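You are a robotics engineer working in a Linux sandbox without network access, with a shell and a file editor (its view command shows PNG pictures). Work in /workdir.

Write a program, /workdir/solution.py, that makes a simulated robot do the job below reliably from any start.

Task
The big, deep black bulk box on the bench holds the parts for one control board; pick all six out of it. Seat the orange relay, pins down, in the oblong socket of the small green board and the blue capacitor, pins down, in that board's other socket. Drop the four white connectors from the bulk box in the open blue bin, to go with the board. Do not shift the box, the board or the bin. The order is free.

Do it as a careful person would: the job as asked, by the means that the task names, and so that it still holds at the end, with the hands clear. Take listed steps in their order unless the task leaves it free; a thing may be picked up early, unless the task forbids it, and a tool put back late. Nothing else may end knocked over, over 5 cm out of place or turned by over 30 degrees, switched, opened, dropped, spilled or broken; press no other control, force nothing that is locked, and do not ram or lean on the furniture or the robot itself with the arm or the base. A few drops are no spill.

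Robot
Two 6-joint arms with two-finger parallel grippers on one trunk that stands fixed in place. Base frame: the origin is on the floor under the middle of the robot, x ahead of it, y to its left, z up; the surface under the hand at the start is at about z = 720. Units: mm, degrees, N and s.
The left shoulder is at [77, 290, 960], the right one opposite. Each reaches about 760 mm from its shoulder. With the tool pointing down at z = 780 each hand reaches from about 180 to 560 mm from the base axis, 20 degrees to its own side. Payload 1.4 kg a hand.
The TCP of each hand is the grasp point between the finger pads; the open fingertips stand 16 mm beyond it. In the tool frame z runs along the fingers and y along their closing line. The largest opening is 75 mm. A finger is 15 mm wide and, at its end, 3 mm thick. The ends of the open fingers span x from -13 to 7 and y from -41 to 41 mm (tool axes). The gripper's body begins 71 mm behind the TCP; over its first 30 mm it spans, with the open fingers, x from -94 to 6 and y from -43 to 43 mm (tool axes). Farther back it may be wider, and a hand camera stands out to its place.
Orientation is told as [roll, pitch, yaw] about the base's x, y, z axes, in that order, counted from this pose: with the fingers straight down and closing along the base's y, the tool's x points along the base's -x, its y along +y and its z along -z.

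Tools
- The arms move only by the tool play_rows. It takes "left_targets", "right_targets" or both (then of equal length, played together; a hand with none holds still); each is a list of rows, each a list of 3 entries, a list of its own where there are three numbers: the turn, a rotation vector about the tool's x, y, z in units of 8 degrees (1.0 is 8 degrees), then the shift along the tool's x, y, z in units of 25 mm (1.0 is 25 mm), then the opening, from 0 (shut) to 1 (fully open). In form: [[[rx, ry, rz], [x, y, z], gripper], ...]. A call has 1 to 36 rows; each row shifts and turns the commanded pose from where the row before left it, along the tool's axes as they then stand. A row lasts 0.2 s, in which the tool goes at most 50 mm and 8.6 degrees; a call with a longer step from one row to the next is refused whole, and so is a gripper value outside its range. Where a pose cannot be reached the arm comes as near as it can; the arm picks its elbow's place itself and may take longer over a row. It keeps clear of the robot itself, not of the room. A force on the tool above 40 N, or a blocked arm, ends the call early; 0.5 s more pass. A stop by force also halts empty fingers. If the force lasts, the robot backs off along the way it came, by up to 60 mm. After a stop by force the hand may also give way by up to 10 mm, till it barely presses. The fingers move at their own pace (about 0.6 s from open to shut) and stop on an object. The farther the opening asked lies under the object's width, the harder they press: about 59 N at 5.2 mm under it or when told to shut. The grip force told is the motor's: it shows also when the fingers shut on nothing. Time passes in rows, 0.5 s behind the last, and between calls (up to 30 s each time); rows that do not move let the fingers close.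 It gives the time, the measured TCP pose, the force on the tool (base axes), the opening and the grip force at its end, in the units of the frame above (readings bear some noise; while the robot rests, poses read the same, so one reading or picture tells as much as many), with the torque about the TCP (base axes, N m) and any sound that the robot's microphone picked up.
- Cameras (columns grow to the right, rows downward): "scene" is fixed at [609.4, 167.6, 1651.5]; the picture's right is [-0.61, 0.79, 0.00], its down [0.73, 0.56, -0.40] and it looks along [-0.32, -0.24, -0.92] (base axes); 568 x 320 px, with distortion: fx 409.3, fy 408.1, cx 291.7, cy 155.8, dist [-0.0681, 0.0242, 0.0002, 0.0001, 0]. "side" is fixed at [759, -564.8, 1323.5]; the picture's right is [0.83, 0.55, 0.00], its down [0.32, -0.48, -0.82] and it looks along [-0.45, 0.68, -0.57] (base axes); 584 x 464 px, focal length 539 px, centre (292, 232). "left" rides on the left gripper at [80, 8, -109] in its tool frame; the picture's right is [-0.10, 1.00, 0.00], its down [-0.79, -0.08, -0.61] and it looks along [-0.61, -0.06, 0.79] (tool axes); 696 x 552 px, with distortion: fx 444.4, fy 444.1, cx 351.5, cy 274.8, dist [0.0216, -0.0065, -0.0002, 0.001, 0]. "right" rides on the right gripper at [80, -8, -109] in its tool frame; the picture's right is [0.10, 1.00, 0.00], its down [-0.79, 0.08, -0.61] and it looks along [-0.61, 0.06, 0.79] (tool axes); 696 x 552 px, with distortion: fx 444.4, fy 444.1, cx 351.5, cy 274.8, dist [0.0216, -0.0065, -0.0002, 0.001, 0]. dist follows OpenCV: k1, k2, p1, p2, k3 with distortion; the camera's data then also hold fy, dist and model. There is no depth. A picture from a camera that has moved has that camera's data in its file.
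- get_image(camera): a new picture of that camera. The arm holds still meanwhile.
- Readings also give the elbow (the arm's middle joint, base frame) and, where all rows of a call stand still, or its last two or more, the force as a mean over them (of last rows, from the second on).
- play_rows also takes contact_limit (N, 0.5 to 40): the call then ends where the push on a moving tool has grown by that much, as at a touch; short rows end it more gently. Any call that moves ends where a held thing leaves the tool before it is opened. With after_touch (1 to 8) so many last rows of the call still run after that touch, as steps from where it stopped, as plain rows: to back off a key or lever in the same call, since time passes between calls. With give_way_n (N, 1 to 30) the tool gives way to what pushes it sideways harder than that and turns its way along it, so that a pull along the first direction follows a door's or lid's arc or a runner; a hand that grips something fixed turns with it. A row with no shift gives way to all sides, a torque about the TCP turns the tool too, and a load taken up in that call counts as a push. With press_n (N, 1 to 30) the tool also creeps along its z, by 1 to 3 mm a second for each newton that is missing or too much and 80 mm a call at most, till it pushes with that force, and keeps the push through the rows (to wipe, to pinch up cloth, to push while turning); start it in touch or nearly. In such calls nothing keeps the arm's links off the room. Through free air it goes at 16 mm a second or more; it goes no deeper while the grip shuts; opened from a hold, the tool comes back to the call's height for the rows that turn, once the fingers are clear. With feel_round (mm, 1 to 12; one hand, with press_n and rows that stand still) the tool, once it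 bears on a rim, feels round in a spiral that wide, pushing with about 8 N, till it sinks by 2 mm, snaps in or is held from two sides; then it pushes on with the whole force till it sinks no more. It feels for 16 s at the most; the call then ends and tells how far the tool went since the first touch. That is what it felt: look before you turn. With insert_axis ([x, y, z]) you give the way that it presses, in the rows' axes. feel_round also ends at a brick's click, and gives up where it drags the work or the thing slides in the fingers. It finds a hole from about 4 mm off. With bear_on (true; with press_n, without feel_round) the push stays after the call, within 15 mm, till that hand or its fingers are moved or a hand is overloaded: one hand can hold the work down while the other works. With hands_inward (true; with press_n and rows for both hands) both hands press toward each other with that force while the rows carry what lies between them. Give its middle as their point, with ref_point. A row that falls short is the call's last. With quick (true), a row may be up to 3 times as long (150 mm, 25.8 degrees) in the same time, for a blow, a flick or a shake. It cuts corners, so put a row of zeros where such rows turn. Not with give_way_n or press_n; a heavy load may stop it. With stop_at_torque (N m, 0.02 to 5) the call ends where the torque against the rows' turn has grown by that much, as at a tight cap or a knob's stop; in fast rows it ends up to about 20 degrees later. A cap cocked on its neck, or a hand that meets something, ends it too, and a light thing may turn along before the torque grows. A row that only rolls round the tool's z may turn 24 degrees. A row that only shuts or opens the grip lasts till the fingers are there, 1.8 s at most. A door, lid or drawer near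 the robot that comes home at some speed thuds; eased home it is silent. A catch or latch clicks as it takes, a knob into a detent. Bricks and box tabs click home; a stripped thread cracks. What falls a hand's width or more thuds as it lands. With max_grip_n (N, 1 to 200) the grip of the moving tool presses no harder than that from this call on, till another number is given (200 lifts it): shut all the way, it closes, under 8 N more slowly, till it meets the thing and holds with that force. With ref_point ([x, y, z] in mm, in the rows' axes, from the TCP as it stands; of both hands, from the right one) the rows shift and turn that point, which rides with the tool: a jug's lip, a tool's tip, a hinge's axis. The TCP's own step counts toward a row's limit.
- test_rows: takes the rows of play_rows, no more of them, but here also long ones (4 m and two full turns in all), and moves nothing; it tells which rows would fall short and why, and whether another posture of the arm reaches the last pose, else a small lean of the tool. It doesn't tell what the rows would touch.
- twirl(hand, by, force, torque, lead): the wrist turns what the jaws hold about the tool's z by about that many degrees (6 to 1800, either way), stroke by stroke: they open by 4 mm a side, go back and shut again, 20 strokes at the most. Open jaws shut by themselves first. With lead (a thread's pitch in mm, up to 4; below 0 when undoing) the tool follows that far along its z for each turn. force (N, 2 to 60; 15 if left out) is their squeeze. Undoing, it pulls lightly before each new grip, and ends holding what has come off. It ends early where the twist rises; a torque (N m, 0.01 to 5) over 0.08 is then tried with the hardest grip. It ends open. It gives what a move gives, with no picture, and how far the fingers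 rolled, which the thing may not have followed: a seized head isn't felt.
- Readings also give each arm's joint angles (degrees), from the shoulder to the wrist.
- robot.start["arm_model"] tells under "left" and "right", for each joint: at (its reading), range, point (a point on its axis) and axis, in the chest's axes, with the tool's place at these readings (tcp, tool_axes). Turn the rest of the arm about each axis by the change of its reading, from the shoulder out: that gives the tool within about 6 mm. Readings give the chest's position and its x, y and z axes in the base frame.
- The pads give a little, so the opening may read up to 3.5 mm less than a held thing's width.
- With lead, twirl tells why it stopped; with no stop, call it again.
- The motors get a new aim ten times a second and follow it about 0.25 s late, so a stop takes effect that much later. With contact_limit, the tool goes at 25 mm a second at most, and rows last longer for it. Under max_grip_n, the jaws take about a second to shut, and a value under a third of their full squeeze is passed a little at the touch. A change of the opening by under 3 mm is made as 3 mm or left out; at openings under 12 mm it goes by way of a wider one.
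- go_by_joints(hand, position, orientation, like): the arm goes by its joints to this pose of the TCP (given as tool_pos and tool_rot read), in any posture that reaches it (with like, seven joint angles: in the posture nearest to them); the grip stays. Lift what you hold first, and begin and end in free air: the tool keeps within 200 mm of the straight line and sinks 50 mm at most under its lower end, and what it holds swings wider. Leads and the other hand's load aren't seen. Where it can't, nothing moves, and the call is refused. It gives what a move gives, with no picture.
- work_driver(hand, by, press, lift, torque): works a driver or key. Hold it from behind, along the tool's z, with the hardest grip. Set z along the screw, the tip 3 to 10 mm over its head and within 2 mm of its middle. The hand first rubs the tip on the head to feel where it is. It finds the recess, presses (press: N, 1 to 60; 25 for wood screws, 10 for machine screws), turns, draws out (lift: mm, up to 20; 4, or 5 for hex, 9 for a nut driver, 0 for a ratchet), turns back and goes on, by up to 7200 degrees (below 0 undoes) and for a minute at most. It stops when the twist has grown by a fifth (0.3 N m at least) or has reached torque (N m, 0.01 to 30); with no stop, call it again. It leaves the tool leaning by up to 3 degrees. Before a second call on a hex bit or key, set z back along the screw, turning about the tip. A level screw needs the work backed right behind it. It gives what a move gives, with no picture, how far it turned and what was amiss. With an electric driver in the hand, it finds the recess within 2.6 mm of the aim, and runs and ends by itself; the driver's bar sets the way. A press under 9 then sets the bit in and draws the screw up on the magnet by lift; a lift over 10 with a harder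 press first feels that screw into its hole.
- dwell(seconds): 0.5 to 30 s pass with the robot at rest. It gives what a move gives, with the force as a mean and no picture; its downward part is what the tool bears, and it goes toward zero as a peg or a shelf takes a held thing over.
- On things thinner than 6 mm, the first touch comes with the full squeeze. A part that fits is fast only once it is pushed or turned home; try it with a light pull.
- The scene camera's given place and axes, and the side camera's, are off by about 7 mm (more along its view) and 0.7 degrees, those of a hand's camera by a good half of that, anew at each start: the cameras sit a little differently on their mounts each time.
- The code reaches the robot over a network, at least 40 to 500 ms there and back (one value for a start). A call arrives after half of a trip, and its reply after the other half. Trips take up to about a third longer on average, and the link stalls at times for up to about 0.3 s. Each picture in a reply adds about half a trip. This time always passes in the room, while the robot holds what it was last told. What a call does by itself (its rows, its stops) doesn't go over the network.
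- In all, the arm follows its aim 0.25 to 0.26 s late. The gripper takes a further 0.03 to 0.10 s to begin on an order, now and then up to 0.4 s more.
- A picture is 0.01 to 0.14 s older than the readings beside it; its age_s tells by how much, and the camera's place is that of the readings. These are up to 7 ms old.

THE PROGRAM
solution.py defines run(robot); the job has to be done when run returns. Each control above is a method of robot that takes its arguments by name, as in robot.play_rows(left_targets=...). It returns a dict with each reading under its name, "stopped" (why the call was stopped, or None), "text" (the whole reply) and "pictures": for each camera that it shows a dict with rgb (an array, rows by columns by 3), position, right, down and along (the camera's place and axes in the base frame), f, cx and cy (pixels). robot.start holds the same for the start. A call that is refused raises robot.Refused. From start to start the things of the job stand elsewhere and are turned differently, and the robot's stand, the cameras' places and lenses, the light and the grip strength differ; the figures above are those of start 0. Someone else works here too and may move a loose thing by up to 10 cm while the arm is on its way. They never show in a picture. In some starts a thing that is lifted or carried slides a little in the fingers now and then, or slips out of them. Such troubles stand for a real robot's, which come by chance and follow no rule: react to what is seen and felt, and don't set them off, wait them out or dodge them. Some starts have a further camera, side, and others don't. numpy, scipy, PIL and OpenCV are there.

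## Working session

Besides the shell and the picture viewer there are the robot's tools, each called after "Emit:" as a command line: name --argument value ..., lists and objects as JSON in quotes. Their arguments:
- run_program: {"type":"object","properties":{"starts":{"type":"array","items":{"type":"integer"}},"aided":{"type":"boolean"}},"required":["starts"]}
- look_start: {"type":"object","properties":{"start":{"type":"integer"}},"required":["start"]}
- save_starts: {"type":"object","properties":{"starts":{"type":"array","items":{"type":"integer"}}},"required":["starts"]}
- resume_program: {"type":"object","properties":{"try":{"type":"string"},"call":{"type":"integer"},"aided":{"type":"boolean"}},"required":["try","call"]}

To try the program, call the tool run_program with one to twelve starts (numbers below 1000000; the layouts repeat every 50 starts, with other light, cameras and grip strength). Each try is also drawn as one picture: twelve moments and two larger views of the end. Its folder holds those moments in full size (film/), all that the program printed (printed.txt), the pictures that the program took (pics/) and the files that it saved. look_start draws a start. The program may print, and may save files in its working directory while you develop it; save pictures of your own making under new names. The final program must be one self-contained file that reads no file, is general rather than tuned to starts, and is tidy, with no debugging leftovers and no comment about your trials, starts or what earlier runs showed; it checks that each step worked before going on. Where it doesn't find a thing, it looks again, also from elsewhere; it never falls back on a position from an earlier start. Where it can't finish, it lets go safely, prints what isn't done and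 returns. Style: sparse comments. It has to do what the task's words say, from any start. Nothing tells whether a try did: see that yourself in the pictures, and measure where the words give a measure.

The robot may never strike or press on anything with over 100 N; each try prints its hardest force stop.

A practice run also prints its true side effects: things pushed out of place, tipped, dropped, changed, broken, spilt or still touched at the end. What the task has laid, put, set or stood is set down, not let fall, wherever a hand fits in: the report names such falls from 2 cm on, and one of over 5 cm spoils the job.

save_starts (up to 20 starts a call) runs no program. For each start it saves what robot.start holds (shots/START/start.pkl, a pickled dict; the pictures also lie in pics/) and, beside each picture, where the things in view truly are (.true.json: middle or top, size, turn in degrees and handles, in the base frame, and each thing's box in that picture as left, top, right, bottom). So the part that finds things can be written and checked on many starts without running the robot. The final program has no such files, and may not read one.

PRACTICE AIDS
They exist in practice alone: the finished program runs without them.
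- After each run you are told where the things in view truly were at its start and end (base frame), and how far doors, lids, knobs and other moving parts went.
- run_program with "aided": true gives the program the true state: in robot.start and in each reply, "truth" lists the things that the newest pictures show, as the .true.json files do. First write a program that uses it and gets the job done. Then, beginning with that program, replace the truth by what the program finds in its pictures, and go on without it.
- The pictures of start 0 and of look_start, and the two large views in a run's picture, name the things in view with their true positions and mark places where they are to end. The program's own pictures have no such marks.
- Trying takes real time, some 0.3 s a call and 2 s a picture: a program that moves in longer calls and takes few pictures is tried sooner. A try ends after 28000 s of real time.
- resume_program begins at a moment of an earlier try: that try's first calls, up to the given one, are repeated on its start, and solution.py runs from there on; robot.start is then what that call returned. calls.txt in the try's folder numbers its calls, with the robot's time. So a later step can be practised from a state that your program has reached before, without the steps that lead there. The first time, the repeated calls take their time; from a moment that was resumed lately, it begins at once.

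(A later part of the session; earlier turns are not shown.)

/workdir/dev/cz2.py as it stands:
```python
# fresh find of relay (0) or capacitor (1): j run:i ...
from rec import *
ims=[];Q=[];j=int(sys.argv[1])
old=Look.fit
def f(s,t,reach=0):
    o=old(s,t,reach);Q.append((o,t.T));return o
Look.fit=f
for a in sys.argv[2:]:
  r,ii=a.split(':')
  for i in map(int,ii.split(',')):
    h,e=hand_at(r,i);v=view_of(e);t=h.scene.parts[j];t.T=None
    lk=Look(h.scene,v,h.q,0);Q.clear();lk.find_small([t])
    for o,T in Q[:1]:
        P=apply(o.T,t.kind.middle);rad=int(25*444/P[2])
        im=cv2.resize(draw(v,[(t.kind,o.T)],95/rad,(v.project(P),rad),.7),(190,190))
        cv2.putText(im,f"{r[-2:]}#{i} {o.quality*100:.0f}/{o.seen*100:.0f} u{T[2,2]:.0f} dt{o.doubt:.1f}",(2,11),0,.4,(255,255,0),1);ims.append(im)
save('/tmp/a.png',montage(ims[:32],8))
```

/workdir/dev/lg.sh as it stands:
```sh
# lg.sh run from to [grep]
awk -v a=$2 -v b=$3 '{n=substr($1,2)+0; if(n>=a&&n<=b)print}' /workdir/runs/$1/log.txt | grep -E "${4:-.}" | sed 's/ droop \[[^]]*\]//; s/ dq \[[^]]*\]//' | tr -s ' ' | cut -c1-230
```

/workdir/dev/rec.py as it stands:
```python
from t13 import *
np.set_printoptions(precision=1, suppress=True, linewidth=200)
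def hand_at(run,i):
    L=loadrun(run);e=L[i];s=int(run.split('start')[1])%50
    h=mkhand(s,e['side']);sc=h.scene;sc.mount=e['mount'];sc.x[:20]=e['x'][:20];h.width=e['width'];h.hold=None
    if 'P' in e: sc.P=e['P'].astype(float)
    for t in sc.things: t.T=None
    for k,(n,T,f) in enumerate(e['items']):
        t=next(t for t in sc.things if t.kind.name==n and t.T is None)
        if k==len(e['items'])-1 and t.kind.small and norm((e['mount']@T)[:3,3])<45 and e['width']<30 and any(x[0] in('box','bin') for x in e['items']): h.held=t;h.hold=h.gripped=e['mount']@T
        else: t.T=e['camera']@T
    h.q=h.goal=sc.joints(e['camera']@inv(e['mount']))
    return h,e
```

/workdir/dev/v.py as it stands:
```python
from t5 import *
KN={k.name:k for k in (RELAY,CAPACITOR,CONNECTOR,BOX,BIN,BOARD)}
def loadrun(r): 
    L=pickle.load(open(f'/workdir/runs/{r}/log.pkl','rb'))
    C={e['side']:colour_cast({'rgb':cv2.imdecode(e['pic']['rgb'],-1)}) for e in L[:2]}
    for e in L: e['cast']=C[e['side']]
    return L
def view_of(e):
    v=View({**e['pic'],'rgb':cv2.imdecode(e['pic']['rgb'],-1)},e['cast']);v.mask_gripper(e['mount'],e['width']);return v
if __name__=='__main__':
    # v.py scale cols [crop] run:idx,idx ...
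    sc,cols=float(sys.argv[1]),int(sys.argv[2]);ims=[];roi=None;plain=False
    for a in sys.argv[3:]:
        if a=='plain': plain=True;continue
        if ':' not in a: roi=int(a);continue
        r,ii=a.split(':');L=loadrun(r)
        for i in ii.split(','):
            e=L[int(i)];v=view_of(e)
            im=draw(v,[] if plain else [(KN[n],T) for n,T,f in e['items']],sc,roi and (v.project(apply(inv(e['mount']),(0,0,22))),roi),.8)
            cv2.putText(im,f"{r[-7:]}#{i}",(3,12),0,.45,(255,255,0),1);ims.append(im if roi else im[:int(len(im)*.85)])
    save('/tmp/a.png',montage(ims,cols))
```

Emit:
run_program --starts '[20,22,23,24,25,26]'

```text
start 20: the program ran to its end; ended at 2731 s after 1108 calls; force stops 0; side effects: none; picture: runs/020_start20/film.png
truly, at the start (base frame, mm): orange relay middle [310.0, 105.0, 736.0], turned -90.0 degrees; green board relay socket top [303.0, -145.0, 728.0], turned -128.0 degrees; blue capacitor middle [370.0, 105.0, 738.0], turned -90.0 degrees; green board capacitor socket top [266.0, -192.0, 728.0], turned -128.0 degrees; white connector middle [370.0, 200.0, 732.0], turned -70.0 degrees; blue parts bin middle [545.0, 10.0, 745.0], turned -90.0 degrees; white connector middle [375.0, 160.0, 732.0], turned -20.0 degrees; white connector middle [315.0, 200.0, 732.0], turned -90.0 degrees; white connector middle [310.0, 160.0, 732.0], turned -45.0 degrees; black bulk box middle [330.0, 160.0, 762.0], turned 0.0 degrees; green control board middle [272.0, -165.0, 727.0], turned -128.0 degrees; parts scale tare button middle [504.0, 285.0, 739.0], slid to -0.0 (shut 0.0, open 2.0); board brush middle [510.0, 180.0, 736.0], turned 0.0 degrees; flux remover spray button middle [620.0, 185.0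, 862.0], slid to -0.0 (shut 0.0, open 3.0); flux remover can middle [620.0, 185.0, 785.0], turned -90.0 degrees; parts scale middle [590.0, 340.0, 729.0], turned -90.0 degrees
truly, at the end (base frame, mm): orange relay middle [302.0, -145.0, 740.0], turned 52.0 degrees; green board relay socket top [303.0, -145.0, 728.0], turned -128.0 degrees; blue capacitor middle [266.0, -191.0, 742.0], turned 176.0 degrees; green board capacitor socket top [266.0, -192.0, 728.0], turned -128.0 degrees; white connector middle [539.0, 59.0, 732.0], turned 98.0 degrees; blue parts bin middle [545.0, 10.0, 745.0], turned -90.0 degrees; white connector middle [537.0, -35.0, 732.0], turned -98.0 degrees; white connector middle [535.0, -9.0, 731.0], turned -89.0 degrees; white connector middle [427.0, 68.0, 732.0], turned -33.0 degrees; blue wiping cloth middle [432.0, -542.0, 801.0], its own corners [[310.0, -416.0, 801.0], [305.0, -655.0, 802.0], [547.0, -662.0, 801.0], [551.0, -423.0, 801.0]], 100% lying open; parts scale tare button middle [504.0, 285.0, 739.0], slid to -0.0 (shut 0.0, open 2.0); job card middle [350.0, 500.0, 720.0], turned -90.0 degrees; black bulk box middle [330.0, 160.0, 762.0], turned 0.0 degrees; green control board middle [272.0, -165.0, 727.0], turned -128.0 degrees; board brush middle [510.0, 180.0, 736.0], turned 0.0 degrees; parts scale middle [590.0, 340.0, 729.0], turned -90.0 degrees
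truly, parts that move: parts scale tare button slides from 0 (shut) to 2 (open) mm: -0 at the start, -0 to -0 on the way, -0 at the end; flux remover spray button slides from 0 (shut) to 3 (open) mm: -0 at the start, -0 to -0 on the way, -0 at the end; print button slides from 0 (shut) to 3 (open) mm: -0 at the start, -0 to -0 on the way, -0 at the end; top cabinet drawer slides from 0 (shut) to 420 (open) mm: 0 at the start, 0 to 0 on the way, 0 at the end; label printer switch turns from 0 (shut) to 60 (open) degrees: 0 at the start, 0 to 0 on the way, 0 at the end
onnector
[943] right connector no plan
[946] left connector no plan
[949] right connector no plan
[949] right connector no plan
[952] left connector no plan
[952] Setback: no hand gets at the connector
[956] right connector no plan
[959] left connector no plan
[962] right connector no plan
[962] right connector no plan
[965] left connector no plan
[965] Setback: no hand gets at the connector
[969] right connector no plan
[972] left connector no plan
[975] right connector no plan
[975] right connector no plan
[978] left connector no plan
[978] Setback: no hand gets at the connector
[986] review 1 3 2
[986] right connector no plan
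[989] left connector no plan
[992] right connector no plan
[992] right connector no plan
[995] left connector no plan
[995] Setback: no hand gets at the connector
[999] right connector no plan
[1002] left connector no plan
[1005] right connector no plan
[1005] right connector no plan
[1008] left connector no plan
[1008] Setback: no hand gets at the connector
[1012] right connector no plan
[1015] left connector no plan
[1018] right connector no plan
[1018] right connector no plan
[1021] left connector no plan
[1021] Setback: no hand gets at the connector
[1025] right connector no plan
[1028] left connector no plan
[1031] right connector no plan
[1031] right connector no plan
[1034] left connector no plan
[1034] Setback: no hand gets at the connector
[1038] right connector no plan
[1041] left connector no plan
[1044] right connector no plan
[1044] right connector no plan
[1047] left connector no plan
[1047] Setback: no hand gets at the connector
[1051] right connector no plan
[1054] left connector no plan
[1057] right connector no plan
[1057] right connector no plan
[1060] left connector no plan
[1060] Setback: no hand gets at the connector
[1064] right connector no plan
[1067] left connector no plan
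[1070] right connector no plan
[1070] right connector no plan
[1073] left connector no plan
[1073] Setback: no hand gets at the connector
[1077] right connector no plan
[1080] left connector no plan
[1083] right connector no plan
[1083] right connector no plan
[1086] left connector no plan
[1086] Setback: no hand gets at the connector
[1090] right connector no plan
[1093] left connector no plan
[1096] right connector no plan
[1096] right connector no plan
[1099] left connector no plan
[1099] Setback: no hand gets at the connector
[1107] review 1 3 2
[1108] Not done: 1 connector is not in place.
[1108] real 4575 cpu 225 sim 2731 pics 473

start 22: the program ran to its end; ended at 753 s after 394 calls; force stops 0; side effects: none; picture: runs/020_start22/film.png
truly, at the start (base frame, mm): orange relay middle [360.0, 55.0, 736.0], turned -90.0 degrees; green board relay socket top [423.0, -91.0, 728.0], turned -77.0 degrees; blue capacitor middle [420.0, 55.0, 738.0], turned -90.0 degrees; green board capacitor socket top [436.0, -150.0, 728.0], turned -77.0 degrees; white connector middle [420.0, 150.0, 732.0], turned -70.0 degrees; blue parts bin middle [595.0, -40.0, 745.0], turned -90.0 degrees; white connector middle [425.0, 110.0, 732.0], turned -20.0 degrees; white connector middle [365.0, 150.0, 732.0], turned -90.0 degrees; white connector middle [360.0, 110.0, 732.0], turned -45.0 degrees; black bulk box middle [380.0, 110.0, 762.0], turned 0.0 degrees; green control board middle [419.0, -128.0, 727.0], turned -77.0 degrees; parts scale tare button middle [554.0, 235.0, 739.0], slid to -0.0 (shut 0.0, open 2.0); board brush middle [560.0, 130.0, 736.0], turned 0.0 degrees; flux remover spray button middle [670.0, 135.0, 862.0], slid to -0.0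 (shut 0.0, open 3.0); job card middle [400.0, 450.0, 720.0], turned -90.0 degrees; flux remover can middle [670.0, 135.0, 785.0], turned -90.0 degrees
truly, at the end (base frame, mm): orange relay middle [352.0, 41.0, 736.0], turned -24.0 degrees; green board relay socket top [423.0, -91.0, 728.0], turned -77.0 degrees; blue capacitor middle [474.0, -114.0, 733.0], turned 129.0 degrees; green board capacitor socket top [436.0, -150.0, 728.0], turned -77.0 degrees; white connector middle [578.0, -4.0, 732.0], turned -102.0 degrees; blue parts bin middle [595.0, -40.0, 745.0], turned -90.0 degrees; white connector middle [579.0, -77.0, 732.0], turned -96.0 degrees; white connector middle [595.0, -60.0, 731.0], turned -158.0 degrees; white connector middle [553.0, -74.0, 732.0], turned 9.0 degrees; job card middle [400.0, 450.0, 720.0], turned -90.0 degrees; blue wiping cloth middle [482.0, -592.0, 801.0], its own corners [[360.0, -466.0, 801.0], [355.0, -705.0, 802.0], [597.0, -712.0, 801.0], [601.0, -473.0, 801.0]], 100% lying open; green control board middle [419.0, -128.0, 727.0], turned -77.0 degrees; black bulk box middle [380.0, 110.0, 762.0], turned 0.0 degrees; parts scale tare button middle [554.0, 235.0, 739.0], slid to -0.0 (shut 0.0, open 2.0); blue ink pad middle [400.0, 600.0, 726.0], turned -90.0 degrees; sponge middle [580.0, -210.0, 736.0]
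truly, parts that move: parts scale tare button slides from 0 (shut) to 2 (open) mm: -0 at the start, -0 to -0 on the way, -0 at the end; flux remover spray button slides from 0 (shut) to 3 (open) mm: -0 at the start, -0 to -0 on the way, -0 at the end; print button slides from 0 (shut) to 3 (open) mm: -0 at the start, -0 to -0 on the way, -0 at the end; label printer switch turns from 0 (shut) to 60 (open) degrees: 0 at the start, 0 to 0 on the way, 0 at the end; top cabinet drawer slides from 0 (shut) to 420 (open) mm: 0 at the start, 0 to 0 on the way, 0 at the end
[10] right relay cost 0.5
[24] INJECT relay [356.8 -17.5 858.1]
[26] Setback: injected
[48] Setback: no relay is to be found
[49] right capacitor cost 0.2
[53] Setback: the capacitor is not where it was
[55] right capacitor cost 0.6
[68] INJECT capacitor [364.1 -92.2 854.8]
[69] REPLY None ['heard: thud']
[70] Setback: injected
[92] Setback: no capacitor is to be found
[95] right connector cost 3.8
[99] Setback: there is no room by the connector
[101] right connector cost 3.9
[111] Setback: there is no room by the connector
[113] right connector cost 4.2
[149] right connector cost 4.3
[164] INJECT connector [535.0 -80.6 852.9]
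[165] REPLY None ['heard: thud']
[166] Setback: injected
[168] right connector cost 4.3
[190] right connector cost 9.0
[233] Setback: no connector is to be found
[240] review 0 3 0
[240] right relay no plan up -0.0
[245] left relay cost 8.1 up 0.0
[300] Setback: no relay is to be found
[319] Setback: no capacitor is to be found
[340] Setback: no connector is to be found
[347] review 0 4 0
[367] Setback: no relay is to be found
[386] Setback: no capacitor is to be found
[393] review 0 4 0
[394] Not done: 1 relay is not in place.
[394] Not done: 1 capacitor is not in place.
[394] real 1378 cpu 138 sim 753 pics 178

start 23: the program ran to its end; ended at 480 s after 237 calls; force stops 0; side effects: none; picture: runs/020_start23/film.png
truly, at the start (base frame, mm): orange relay middle [360.0, 55.0, 736.0], turned -90.0 degrees; green board relay socket top [300.0, -202.0, 728.0], turned 45.0 degrees; blue capacitor middle [420.0, 55.0, 738.0], turned -90.0 degrees; green board capacitor socket top [342.0, -160.0, 728.0], turned 45.0 degrees; white connector middle [420.0, 150.0, 732.0], turned -70.0 degrees; blue parts bin middle [595.0, -40.0, 745.0], turned -90.0 degrees; white connector middle [425.0, 110.0, 732.0], turned -20.0 degrees; white connector middle [365.0, 150.0, 732.0], turned -90.0 degrees; white connector middle [360.0, 110.0, 732.0], turned -45.0 degrees; black bulk box middle [380.0, 110.0, 762.0], turned 0.0 degrees; green control board middle [333.0, -186.0, 727.0], turned 45.0 degrees; parts scale tare button middle [554.0, 235.0, 739.0], slid to -0.0 (shut 0.0, open 2.0); board brush middle [560.0, 130.0, 736.0], turned 0.0 degrees; flux remover spray button middle [670.0, 135.0, 862.0], slid to -0.0 (shut 0.0, open 3.0); job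 card middle [400.0, 450.0, 720.0], turned -90.0 degrees; sponge middle [580.0, -210.0, 736.0]
truly, at the end (base frame, mm): orange relay middle [300.0, -202.0, 740.0], turned -135.0 degrees; green board relay socket top [300.0, -202.0, 728.0], turned 45.0 degrees; blue capacitor middle [342.0, -159.0, 742.0], turned -107.0 degrees; green board capacitor socket top [342.0, -160.0, 728.0], turned 45.0 degrees; white connector middle [629.0, -110.0, 733.0], turned -25.0 degrees; blue parts bin middle [595.0, -40.0, 745.0], turned -90.0 degrees; white connector middle [555.0, 12.0, 732.0], turned -162.0 degrees; white connector middle [598.0, -68.0, 731.0], turned -97.0 degrees; white connector middle [594.0, -15.0, 732.0], turned -66.0 degrees; job card middle [400.0, 450.0, 720.0], turned -90.0 degrees; green control board middle [333.0, -186.0, 727.0], turned 45.0 degrees; blue wiping cloth middle [482.0, -592.0, 801.0], its own corners [[359.0, -466.0, 801.0], [355.0, -705.0, 802.0], [596.0, -712.0, 801.0], [601.0, -473.0, 801.0]], 100% lying open; black bulk box middle [380.0, 110.0, 762.0], turned 0.0 degrees; parts scale tare button middle [554.0, 235.0, 739.0], slid to -0.0 (shut 0.0, open 2.0); blue ink pad middle [400.0, 600.0, 726.0], turned -90.0 degrees; sponge middle [580.0, -210.0, 736.0]
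truly, parts that move: parts scale tare button slides from 0 (shut) to 2 (open) mm: -0 at the start, -0 to -0 on the way, -0 at the end; flux remover spray button slides from 0 (shut) to 3 (open) mm: -0 at the start, -0 to -0 on the way, -0 at the end; print button slides from 0 (shut) to 3 (open) mm: -0 at the start, -0 to -0 on the way, -0 at the end; label printer switch turns from 0 (shut) to 60 (open) degrees: 0 at the start, 0 to 0 on the way, 0 at the end
[24] right capacitor cost 1.4
[37] INJECT capacitor [ 440.0   33.1  862.1]
[38] REPLY None ['heard: thud']
[39] Setback: injected
[43] right capacitor cost 0.8
[69] right relay cost 0.6
[83] INJECT relay [ 388.3   41.1  859.4]
[84] REPLY None ['heard: thud']
[85] Setback: injected
[89] right relay cost 0.5
[123] right connector cost 6.2
[145] right connector cost 8.9
[167] right connector cost 9.6
[182] INJECT connector [575.1 -29.9 857.1]
[184] Setback: injected
[186] right connector cost 12.2
[229] Setback: no connector is to be found
[236] review 0 4 2
[237] real 1036 cpu 48 sim 480 pics 97

start 24: the program ran to its end; ended at 990 s after 477 calls; force stops 0; side effects: none; picture: runs/020_start24/film.png
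truly, at the start (base frame, mm): orange relay middle [360.0, 55.0, 736.0], turned -90.0 degrees; green board relay socket top [340.0, -219.0, 728.0], turned 159.0 degrees; blue capacitor middle [420.0, 55.0, 738.0], turned -90.0 degrees; green board capacitor socket top [284.0, -197.0, 728.0], turned 159.0 degrees; white connector middle [420.0, 150.0, 732.0], turned -70.0 degrees; blue parts bin middle [595.0, -40.0, 745.0], turned -90.0 degrees; white connector middle [425.0, 110.0, 732.0], turned -20.0 degrees; white connector middle [365.0, 150.0, 732.0], turned -90.0 degrees; white connector middle [360.0, 110.0, 732.0], turned -45.0 degrees; black bulk box middle [380.0, 110.0, 762.0], turned 0.0 degrees; green control board middle [312.0, -195.0, 727.0], turned 159.0 degrees; parts scale tare button middle [554.0, 235.0, 739.0], slid to -0.0 (shut 0.0, open 2.0); board brush middle [560.0, 130.0, 736.0], turned 0.0 degrees; flux remover spray button middle [670.0, 135.0, 862.0], slid to -0.0 (shut 0.0, open 3.0); flux remover can middle [670.0, 135.0, 785.0], turned -90.0 degrees; job card middle [400.0, 450.0, 720.0], turned -90.0 degrees
truly, at the end (base frame, mm): orange relay middle [340.0, -219.0, 740.0], turned -22.0 degrees; green board relay socket top [340.0, -219.0, 728.0], turned 159.0 degrees; blue capacitor middle [284.0, -197.0, 742.0], turned -24.0 degrees; green board capacitor socket top [284.0, -197.0, 728.0], turned 159.0 degrees; white connector middle [560.0, -103.0, 732.0], turned -45.0 degrees; blue parts bin middle [595.0, -40.0, 745.0], turned -90.0 degrees; white connector middle [593.0, -100.0, 732.0], turned 130.0 degrees; white connector middle [604.0, -56.0, 732.0], turned -109.0 degrees; white connector middle [594.0, -6.0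, 733.0], turned 33.0 degrees; job card middle [400.0, 450.0, 720.0], turned -90.0 degrees; green control board middle [312.0, -195.0, 727.0], turned 159.0 degrees; blue wiping cloth middle [482.0, -592.0, 801.0], its own corners [[359.0, -466.0, 801.0], [355.0, -705.0, 802.0], [596.0, -712.0, 801.0], [601.0, -473.0, 801.0]], 100% lying open; parts scale tare button middle [554.0, 235.0, 739.0], slid to -0.0 (shut 0.0, open 2.0); black bulk box middle [380.0, 110.0, 762.0], turned 0.0 degrees; sponge middle [580.0, -210.0, 736.0]; parts scale middle [640.0, 290.0, 729.0], turned -90.0 degrees
truly, parts that move: parts scale tare button slides from 0 (shut) to 2 (open) mm: -0 at the start, -0 to -0 on the way, -0 at the end; flux remover spray button slides from 0 (shut) to 3 (open) mm: -0 at the start, -0 to -0 on the way, -0 at the end; print button slides from 0 (shut) to 3 (open) mm: -0 at the start, -0 to -0 on the way, -0 at the end; top cabinet drawer slides from 0 (shut) to 420 (open) mm: 0 at the start, 0 to 0 on the way, 0 at the end; label printer switch turns from 0 (shut) to 60 (open) degrees: 0 at the start, 0 to 0 on the way, 0 at the end
[8] right capacitor cost 0.8
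[21] INJECT capacitor [ 395.8 -117.6  862.3]
[22] REPLY None ['heard: thud']
[23] Setback: injected
[29] right capacitor no plan up 0.0
[36] left capacitor no plan up -0.0
[39] right capacitor no plan up 0.0
[39] right capacitor cost 29.8 up 0.0
[43] Setback: the capacitor is not where it was
[47] right capacitor no plan up 0.0
[50] left capacitor no plan up 0.0
[53] right capacitor no plan up 0.0
[53] right capacitor cost 31.4 up 0.0
[57] Setback: the capacitor is not where it was
[61] right capacitor no plan up 0.0
[64] left capacitor no plan up 0.0
[67] right capacitor no plan up 0.0
[67] right capacitor cost 33.2 up 0.0
[71] Setback: the capacitor is not where it was
[75] right capacitor no plan up 0.0
[78] left capacitor no plan up 0.0
[81] right capacitor no plan up 0.0
[81] right capacitor cost 33.4 up 0.0
[85] Setback: the capacitor is not where it was
[89] right capacitor no plan up 0.0
[92] left capacitor no plan up 0.0
[95] right capacitor no plan up 0.0
[95] right capacitor cost 35.3 up 0.0
[99] Setback: the capacitor is not where it was
[103] right capacitor no plan up 0.0
[110] left capacitor cost 15.8 up 0.0
[125] SLID 0.5845874619319471 0.8034148646868056 [ 3.1 -0.2 -2.6  0.0  4.4 -0.0]
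[127] SLID 0.5585276267086755 0.877667118606463 [  1.2   0.3  -0.9   0.0 -14.5  -0.3]
[136] right capacitor no plan up -0.0
[139] left capacitor no plan up -0.0
[142] right capacitor no plan up 0.0
[142] right capacitor cost 21.2 up 0.0
[163] right capacitor no plan up 0.0
[167] left capacitor cost 11.1 up 0.0
[192] right relay cost 0.6
[205] INJECT relay [381.7 -81.0 866.7]
[206] REPLY None ['heard: thud']
[207] Setback: injected
[211] right relay cost 3.5
[265] right connector cost 5.5
[287] right connector cost 8.6
[302] INJECT connector [520.9 -53.6 858.6]
[304] Setback: injected
[306] right connector cost 7.2
[333] right connector no plan
[337] left connector cost 0.8
[372] right connector cost 4.4
[410] right connector cost 5.1
[439] review 0 4 1
[439] right capacitor cost 0.5
[476] review 0 4 2
[477] real 1779 cpu 91 sim 990 pics 195

start 25: the program ran to its end; ended at 645 s after 343 calls; force stops 0; side effects: board done capacitor on the floor; picture: runs/020_start25/film.png
truly, at the start (base frame, mm): orange relay middle [310.0, 105.0, 736.0], turned -90.0 degrees; green board relay socket top [310.0, -126.0, 728.0], turned 99.0 degrees; blue capacitor middle [370.0, 105.0, 738.0], turned -90.0 degrees; green board capacitor socket top [300.0, -66.0, 728.0], turned 99.0 degrees; white connector middle [370.0, 200.0, 732.0], turned -70.0 degrees; blue parts bin middle [545.0, 10.0, 745.0], turned -90.0 degrees; white connector middle [375.0, 160.0, 732.0], turned -20.0 degrees; white connector middle [315.0, 200.0, 732.0], turned -90.0 degrees; white connector middle [310.0, 160.0, 732.0], turned -45.0 degrees; green control board middle [316.0, -89.0, 727.0], turned 99.0 degrees; black bulk box middle [330.0, 160.0, 762.0], turned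 0.0 degrees; parts scale tare button middle [504.0, 285.0, 739.0], slid to -0.0 (shut 0.0, open 2.0); flux remover spray button middle [620.0, 185.0, 862.0], slid to -0.0 (shut 0.0, open 3.0); sponge middle [530.0, -160.0, 736.0]; board brush middle [510.0, 180.0, 736.0], turned 0.0 degrees; job card middle [350.0, 500.0, 720.0], turned -90.0 degrees
truly, at the end (base frame, mm): orange relay middle [310.0, -125.0, 740.0], turned -81.0 degrees; green board relay socket top [310.0, -126.0, 728.0], turned 99.0 degrees; blue capacitor middle [287.0, -236.0, 9.0], turned -143.0 degrees; green board capacitor socket top [300.0, -66.0, 728.0], turned 99.0 degrees; white connector middle [587.0, -37.0, 732.0], turned 162.0 degrees; blue parts bin middle [545.0, 10.0, 745.0], turned -90.0 degrees; white connector middle [531.0, -54.0, 732.0], turned 85.0 degrees; white connector middle [532.0, -2.0, 733.0], turned -6.0 degrees; white connector middle [551.0, 39.0, 732.0], turned -86.0 degrees; blue wiping cloth middle [432.0, -542.0, 801.0], its own corners [[309.0, -416.0, 801.0], [305.0, -655.0, 802.0], [546.0, -662.0, 801.0], [551.0, -423.0, 801.0]], 100% lying open; parts scale tare button middle [504.0, 285.0, 739.0], slid to -0.0 (shut 0.0, open 2.0); black bulk box middle [333.0, 161.0, 762.0], turned 0.0 degrees; board brush middle [510.0, 180.0, 736.0], turned 0.0 degrees; flux remover spray button middle [620.0, 185.0, 862.0], slid to -0.0 (shut 0.0, open 3.0); parts scale middle [590.0, 340.0, 729.0], turned -90.0 degrees; sponge middle [530.0, -160.0, 736.0]
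truly, parts that move: parts scale tare button slides from 0 (shut) to 2 (open) mm: -0 at the start, -0 to -0 on the way, -0 at the end; flux remover spray button slides from 0 (shut) to 3 (open) mm: -0 at the start, -0 to -0 on the way, -0 at the end; top cabinet drawer slides from 0 (shut) to 420 (open) mm: 0 at the start, 0 to 0 on the way, 0 at the end; print button slides from 0 (shut) to 3 (open) mm: -0 at the start, -0 to -0 on the way, -0 at the end; label printer switch turns from 0 (shut) to 60 (open) degrees: 0 at the start, 0 to 0 on the way, 0 at the end
[14] right capacitor cost 0.4
[18] Setback: the capacitor is not where it was
[20] right capacitor cost 3.6
[34] INJECT capacitor [302.1 -71.6 859.8]
[35] REPLY None ['heard: thud, thud']
[36] Setback: injected
[58] Setback: no capacitor is to be found
[61] right relay cost 0.5
[75] INJECT relay [328.2 -81.6 863.4]
[76] REPLY None ['heard: thud']
[77] Setback: injected
[83] right relay cost 0.4
[114] right connector cost 4.2
[129] INJECT connector [ 368.8  107.7  853.4]
[130] REPLY None ['heard: thud']
[131] Setback: injected
[133] right connector cost 3.5
[154] right connector no plan
[166] left connector cost 1.0
[192] right connector cost 3.7
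[214] right connector cost 3.0
[236] right connector no plan
[240] left connector cost 1.6
[265] right connector cost 6.3
[294] review 0 4 1
[312] Setback: no capacitor is to be found
[319] review 0 4 1
[335] Setback: no capacitor is to be found
[342] review 0 4 1
[343] Not done: 1 capacitor is not in place.
[343] real 1340 cpu 76 sim 645 pics 146

start 26: the program ran to its end; ended at 1716 s after 734 calls; force stops 0; side effects: none; picture: runs/020_start26/film.png
truly, at the start (base frame, mm): orange relay middle [410.0, 105.0, 736.0], turned -90.0 degrees; green board relay socket top [404.0, -107.0, 728.0], turned -51.0 degrees; blue capacitor middle [470.0, 105.0, 738.0], turned -90.0 degrees; green board capacitor socket top [442.0, -154.0, 728.0], turned -51.0 degrees; white connector middle [470.0, 200.0, 732.0], turned -70.0 degrees; blue parts bin middle [645.0, 10.0, 745.0], turned -90.0 degrees; white connector middle [475.0, 160.0, 732.0], turned -20.0 degrees; white connector middle [415.0, 200.0, 732.0], turned -90.0 degrees; white connector middle [410.0, 160.0, 732.0], turned -45.0 degrees; green control board middle [417.0, -142.0, 727.0], turned -51.0 degrees; black bulk box middle [430.0, 160.0, 762.0], turned 0.0 degrees; sponge middle [630.0, -160.0, 736.0]; board brush middle [610.0, 180.0, 736.0], turned 0.0 degrees; parts scale tare button middle [604.0, 285.0, 739.0], slid to -0.0 (shut 0.0, open 2.0)
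truly, at the end (base frame, mm): orange relay middle [418.0, 100.0, 731.0], turned -139.0 degrees; green board relay socket top [404.0, -107.0, 728.0], turned -51.0 degrees; blue capacitor middle [441.0, -154.0, 742.0], turned -94.0 degrees; green board capacitor socket top [442.0, -154.0, 728.0], turned -51.0 degrees; white connector middle [635.0, 20.0, 731.0], turned 75.0 degrees; blue parts bin middle [645.0, 10.0, 745.0], turned -90.0 degrees; white connector middle [690.0, 59.0, 731.0], turned 178.0 degrees; white connector middle [511.0, 47.0, 733.0], turned 55.0 degrees; white connector middle [661.0, 18.0, 731.0], turned 111.0 degrees; black bulk box middle [430.0, 160.0, 762.0], turned 0.0 degrees; job card middle [450.0, 500.0, 720.0], turned -90.0 degrees; blue wiping cloth middle [532.0, -542.0, 801.0], its own corners [[410.0, -416.0, 801.0], [405.0, -655.0, 802.0], [647.0, -662.0, 801.0], [651.0, -423.0, 801.0]], 100% lying open; green control board middle [417.0, -142.0, 727.0], turned -51.0 degrees; parts scale tare button middle [604.0, 285.0, 739.0], slid to -0.0 (shut 0.0, open 2.0); board brush middle [610.0, 180.0, 736.0], turned 0.0 degrees; top cabinet drawer middle [524.0, -540.0, 670.0], slid to 0.0 (shut 0.0, open 420.0)
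truly, parts that move: parts scale tare button slides from 0 (shut) to 2 (open) mm: -0 at the start, -0 to -0 on the way, -0 at the end; top cabinet drawer slides from 0 (shut) to 420 (open) mm: 0 at the start, 0 to 0 on the way, 0 at the end; flux remover spray button slides from 0 (shut) to 3 (open) mm: -0 at the start, -0 to -0 on the way, -0 at the end; print button slides from 0 (shut) to 3 (open) mm: -0 at the start, -0 to -0 on the way, -0 at the end; label printer switch turns from 0 (shut) to 60 (open) degrees: 0 at the start, 0 to 0 on the way, 0 at the end
[562] right relay cost 77.7 up 0.0
[564] Setback: the relay is not where it was
[565] right relay no plan up 0.0
[568] left relay no plan up -0.0
[571] right relay no plan up 0.0
[571] right relay cost 79.7 up 0.0
[573] Setback: the relay is not where it was
[578] right connector no plan up -0.0
[581] left connector no plan up 0.0
[586] right connector no plan up -0.0
[586] right connector no plan up -0.0
[589] left connector no plan up -0.0
[589] Setback: no hand gets at the connector
[595] right connector no plan up -0.0
[598] left connector no plan up -0.0
[603] right connector no plan up -0.0
[603] right connector no plan up -0.0
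[606] left connector no plan up 0.0
[606] Setback: no hand gets at the connector
[612] right connector no plan up -0.0
[615] left connector no plan up -0.0
[620] right connector no plan up -0.0
[620] right connector no plan up -0.0
[623] left connector no plan up -0.0
[623] Setback: no hand gets at the connector
[629] right connector no plan up -0.0
[632] left connector no plan up -0.0
[637] right connector no plan up -0.0
[637] right connector no plan up -0.0
[640] left connector no plan up -0.0
[640] Setback: no hand gets at the connector
[646] right connector no plan up -0.0
[649] left connector no plan up -0.0
[654] right connector no plan up -0.0
[654] right connector no plan up -0.0
[657] left connector no plan up -0.0
[657] Setback: no hand gets at the connector
[663] right connector no plan up -0.0
[666] left connector no plan up -0.0
[671] right connector no plan up -0.0
[671] right connector no plan up -0.0
[674] left connector no plan up -0.0
[674] Setback: no hand gets at the connector
[680] right connector no plan up -0.0
[683] left connector no plan up -0.0
[688] right connector no plan up -0.0
[688] right connector no plan up -0.0
[691] left connector no plan up -0.0
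[691] Setback: no hand gets at the connector
[697] right connector no plan up -0.0
[700] left connector no plan up 0.0
[705] right connector no plan up -0.0
[705] right connector no plan up -0.0
[708] left connector no plan up -0.0
[708] Setback: no hand gets at the connector
[714] right connector no plan up -0.0
[717] left connector no plan up -0.0
[722] right connector no plan up -0.0
[722] right connector no plan up -0.0
[725] left connector no plan up -0.0
[725] Setback: no hand gets at the connector
[733] review 1 3 1
[734] Not done: 1 relay is not in place.
[734] Not done: 1 connector is not in place.
[734] real 2695 cpu 171 sim 1716 pics 306
```

```bash
cd /workdir/dev; bash lg.sh 020_start22 26 34 'look' | cut -c1-200; bash lg.sh 020_start22 70 78 'look' | cut -c1-200;  bash lg.sh 020_start22 276 288 'look' | cut -c1-200
```

```text
[28 52s] look#10 r [356.1 -15.9 857.4] boa:96/95/7 cap:97/100/4 con:96/100/1 con:95/100/0 con:98/100/1 con:85/100/0
[30 54s] look#11 r [304.5 -54.2 930.4] boa:98/93/2 cap:98/100/0 con:95/100/0 con:95/100/0 con:98/25/1 con:82/100/0 box:62/56/0 rel:82/92/13 rel*:55/100/0 con*:5/64/0
[32 57s] look#12 r [ 309.9 45.9 929.7] cap:99/100/2 con:96/100/0 con:94/100/0 con:98/100/0 con:92/100/0 box:98/68/0 rel*:57/100/1
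[34 60s] look#13 r [ 261.3 2.0 862.4] boa:96/43/5 con:81/67/1 box:71/33/4 rel:19/70/3 rel*:47/100/1 con*:29/34/0 con*:42/100/0
[72 127s] look#30 r [365.1 -91.2 855.2] boa:97/99/3 con:95/100/0 con:96/100/0 con:95/100/0 con:70/100/0 box:0/26/0
[74 130s] look#31 r [ 306.4 -119.9 929.9] boa:96/98/2 con:71/32/2 box:45/52/2 rel:79/92/24 rel*:90/33/1 cap:30/75/1 cap*:66/36/0 cap*:44/51/0 cap*:21/43/0 cap*:0/29/0
[76 135s] look#32 r [ 362.7 9.5 921.6] con:96/100/2 con:95/100/1 con:91/100/1 con:73/100/0 box:88/48/1 rel*:59/100/1 cap*:18/75/0 con*:5/100/0 con*:100/36/0 con*:5/100/0
[78 140s] look#33 r [ 269.7 -193.9 855.0] boa:84/33/6 box:91/84/0 rel:9/76/4 cap:11/22/3 cap*:13/53/0 cap*:50/61/1 cap*:13/91/2 cap*:28/100/0
[278 502s] look#118 l [ 348.0 63.7 782.2] rel*:95/100/15 con*:0/93/0 con*:1/100/0 con*:31/55/0
[282 516s] look#119 r [ 283.0 8.1 928.6] boa:94/23/3 con:83/43/1 box:97/68/2 bin:100/28/3 rel*:56/100/1 cap*:6/35/0 con*:16/100/0
[284 519s] look#120 r [ 305.4 45.4 930.7] con:80/73/3 box:98/66/1 rel*:53/100/1 cap*:8/30/0 cap*:31/26/0
[286 522s] look#121 r [ 260.3 0.5 864.7] boa:95/44/5 box:70/33/4 rel:18/72/4 rel*:54/100/0 con*:20/38/0 con*:1/71/0
[288 524s] look#122 r [ 223.2 134.9 922.8] box:67/30/1
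```

```bash
cd /workdir/dev; python3 cz2.py 0 020_start22:11,12,13,32,119,120,121; cp /tmp/a.png /tmp/b.png; python3 v.py .55 4 020_start22:11,31,33,119; python3 -c "
import cv2,numpy as np
a=cv2.imread('/tmp/a.png');b=cv2.imread('/tmp/b.png');b=cv2.resize(b,(a.shape[1],190));cv2.imwrite('/tmp/a.png',np.r_[b,a])"
```

```text
(no output)
```

View /tmp/a.png

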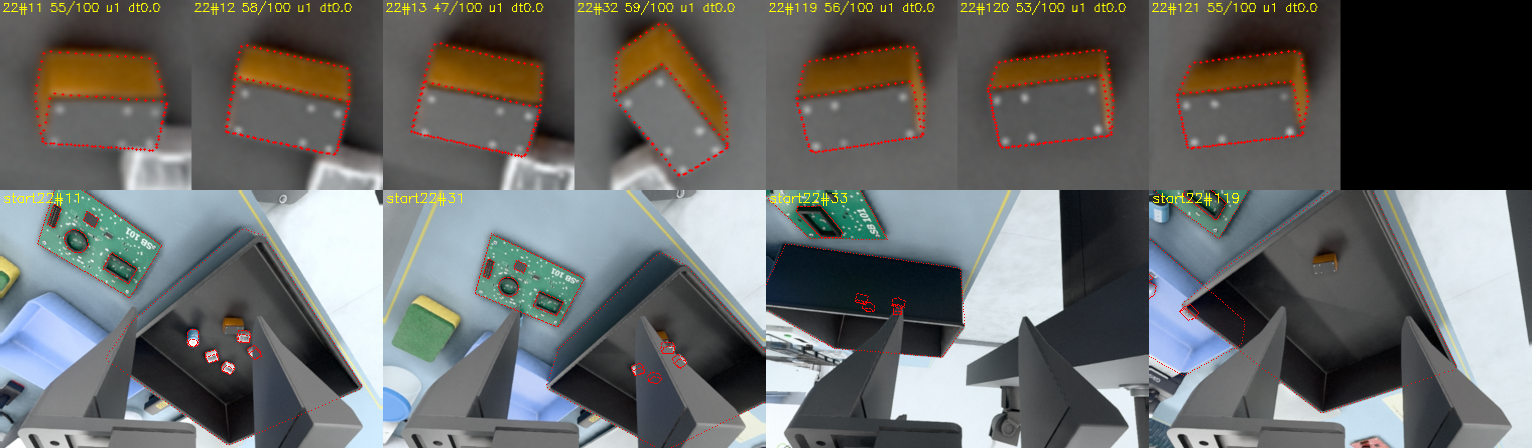

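```bash
cd /workdir/dev; ls; wc -l src/*.py; cat build.sh; cat dbg.py; cat inj.py; ls /workdir
```

```text
ba.pkl
ba.py
bc.py
be.py
build.sh
cb.py
common.py
crop.py
crop2.py
crop3.py
crop4.py
cz.py
cz2.py
dbg.py
e.py
ed.py
em.py
fg.py
fr.py
geo.py
gt.py
hs.py
inj.py
ins.py
lg.sh
mf.sh
old
rec.py
rm.py
rp.py
slip.py
sol.py
src
src_012
src_019
t1.py
t10.py
t11.py
t12.py
t13.py
t14.py
t15.py
t16.py
t17.py
t18.py
t2.py
t3.py
t4.py
t5.py
t6.py
t7.py
t8.py
t9.py
tc.py
trk.py
v.py
vis0.py
vm.py
wb.py
x1.py
   61 src/1_geo.py
   75 src/2_kinds.py
  253 src/3_vis.py
   45 src/4_chain.py
  236 src/5_scene.py
   59 src/6_arm.py
  113 src/7_plan.py
  317 src/8_hand.py
  140 src/9_job.py
 1299 total
cd /workdir/dev; cat src/*.py > sol.py; cat sol.py $@ > ../solution.py


# ---- development logging ----
import pickle as _pk, time as _tm, builtins as _b
np.set_printoptions(precision=1, suppress=True, sign=' ', floatmode='fixed', linewidth=220)
_LOG = open('log.txt', 'w'); _PICS = []; _D = []; _N = [0, 0.0]
def print(*a):
    _b.print(f'[{_N[0]} {_N[1]:.0f}s]', *a, file=_LOG, flush=True)
    if not str(a[0]).startswith(' '): _b.print(f'[{_N[0]}]', *a)
def _wrap(cls, name):
    def deco(f):
        old = getattr(cls, name); setattr(cls, name, lambda self, *a, **k: f(old, self, *a, **k))
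    return deco
@_wrap(Look, 'fit')
def _(old, self, thing, reach=0):
    f = old(self, thing, reach)
    if f.seen > 0.2: _D.append(f"{thing.kind.name[:3]}{'*' if reach else ''}:{f.quality*100:.0f}/{f.seen*100:.0f}/{f.surprise:.0f}")
    return f
_LAST = [None]
def _flush():
    if _LAST[0]:
        h, lk, pic, w = _LAST[0]; _LAST[0] = None
        items = [(t.kind.name, inv(lk.camera) @ t.T, t.fresh) for t in h.scene.known()]
        if h.held: items.append((h.held.kind.name, inv(h.scene.mount) @ h.hold, True))
        _PICS.append(dict(side=h.side, call=_N[0], pic={**pic, 'rgb': cv2.imencode('.png', np.asarray(pic['rgb']))[1]}, width=w, items=items, camera=lk.camera, mount=h.scene.mount, x=h.scene.x.copy(), P=h.scene.P.astype('f4'), held=bool(h.held)))
        print(f'   look#{len(_PICS)-1} {h.side[0]}', h.scene.tool(lk.q)[:3, 3], *_D); _D.clear()
@_wrap(Hand, 'take_in')
def _(old, self, picture):
    _flush(); h0 = self.hold
    lk = old(self, picture); _LAST[0] = (self, lk, picture, self.width)
    if self.held:
        f = Fit(lk.view, self.held.kind, inv(self.scene.mount) @ self.hold, np.eye(6) * 1e-6, (2,))
        _D.append(f'hold {f.quality*100:.0f}/{f.seen*100:.0f} w{self.width} {apply(self.hold, self.held.kind.middle)} d{np.r_[(self.hold-h0)[:3,3],turn_of(self.hold@inv(h0))]}')
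    return lk
@_wrap(Arm, 'play')
def _(old, self, path, *a, **k):
    _flush(); old(self, path, *a, **k)
    print('      move', self.side[0], len(path), 'err', (self.chain.forward(self.q) - self.chain.forward(self.goal))[:3, 3], 'dq', (self.q - self.goal) * 10, 'droop', self.droop, 'F', _N[2])
class _R:
    def __init__(s, r): s.r = r; s.start = r.start; s.Refused = r.Refused
    def __getattr__(s, n):
        def f(**k):
            o = getattr(s.r, n)(**k); _N[0] += 1; _N[1] = o.get('time', _N[1])
            if n == 'play_rows':
                _N[2:] = [o[('left' if 'left_targets' in k else 'right') + '_ft_force']]
                snd = [l for l in o['text'].splitlines() if 'sound' in l or 'thud' in l]
                if o['stopped'] or snd: print('REPLY', o['stopped'], snd)
            return o
        return f
_run = run
def run(robot):
    t = _tm.time()
    try: _run(_R(robot))
    finally:
        _flush(); _pk.dump(_PICS, open('log.pkl', 'wb')); print(f'real {_tm.time()-t:.0f} cpu {_tm.process_time():.0f} sim {_N[1]:.0f} pics {len(_PICS)}')


# ---- development: drop each kind once on its way ----
_DONE = set()
@_wrap(Arm, 'play')
def _(old, self, path, *a, **k):
    h = getattr(self, 'held', None)
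    if h and h.kind not in _DONE and len(path) > 11 and abs(path[-1][0] - path[0][0]) > 12:
        _DONE.add(h.kind); rng = np.random.default_rng(int(abs(self.robot.start['right_tool_pos'][0]) * 10) + len(_DONE))
        old(self, path[:max(1, int(len(path) * rng.uniform(.15, .95)))]); print('INJECT', h.kind.name, self.tool[:3, 3])
        self.grip(self.width + 8); self.grip(0); raise Setback('injected')
    old(self, path, *a, **k)
dev
pics
runs
shots
solution.py
start0
```

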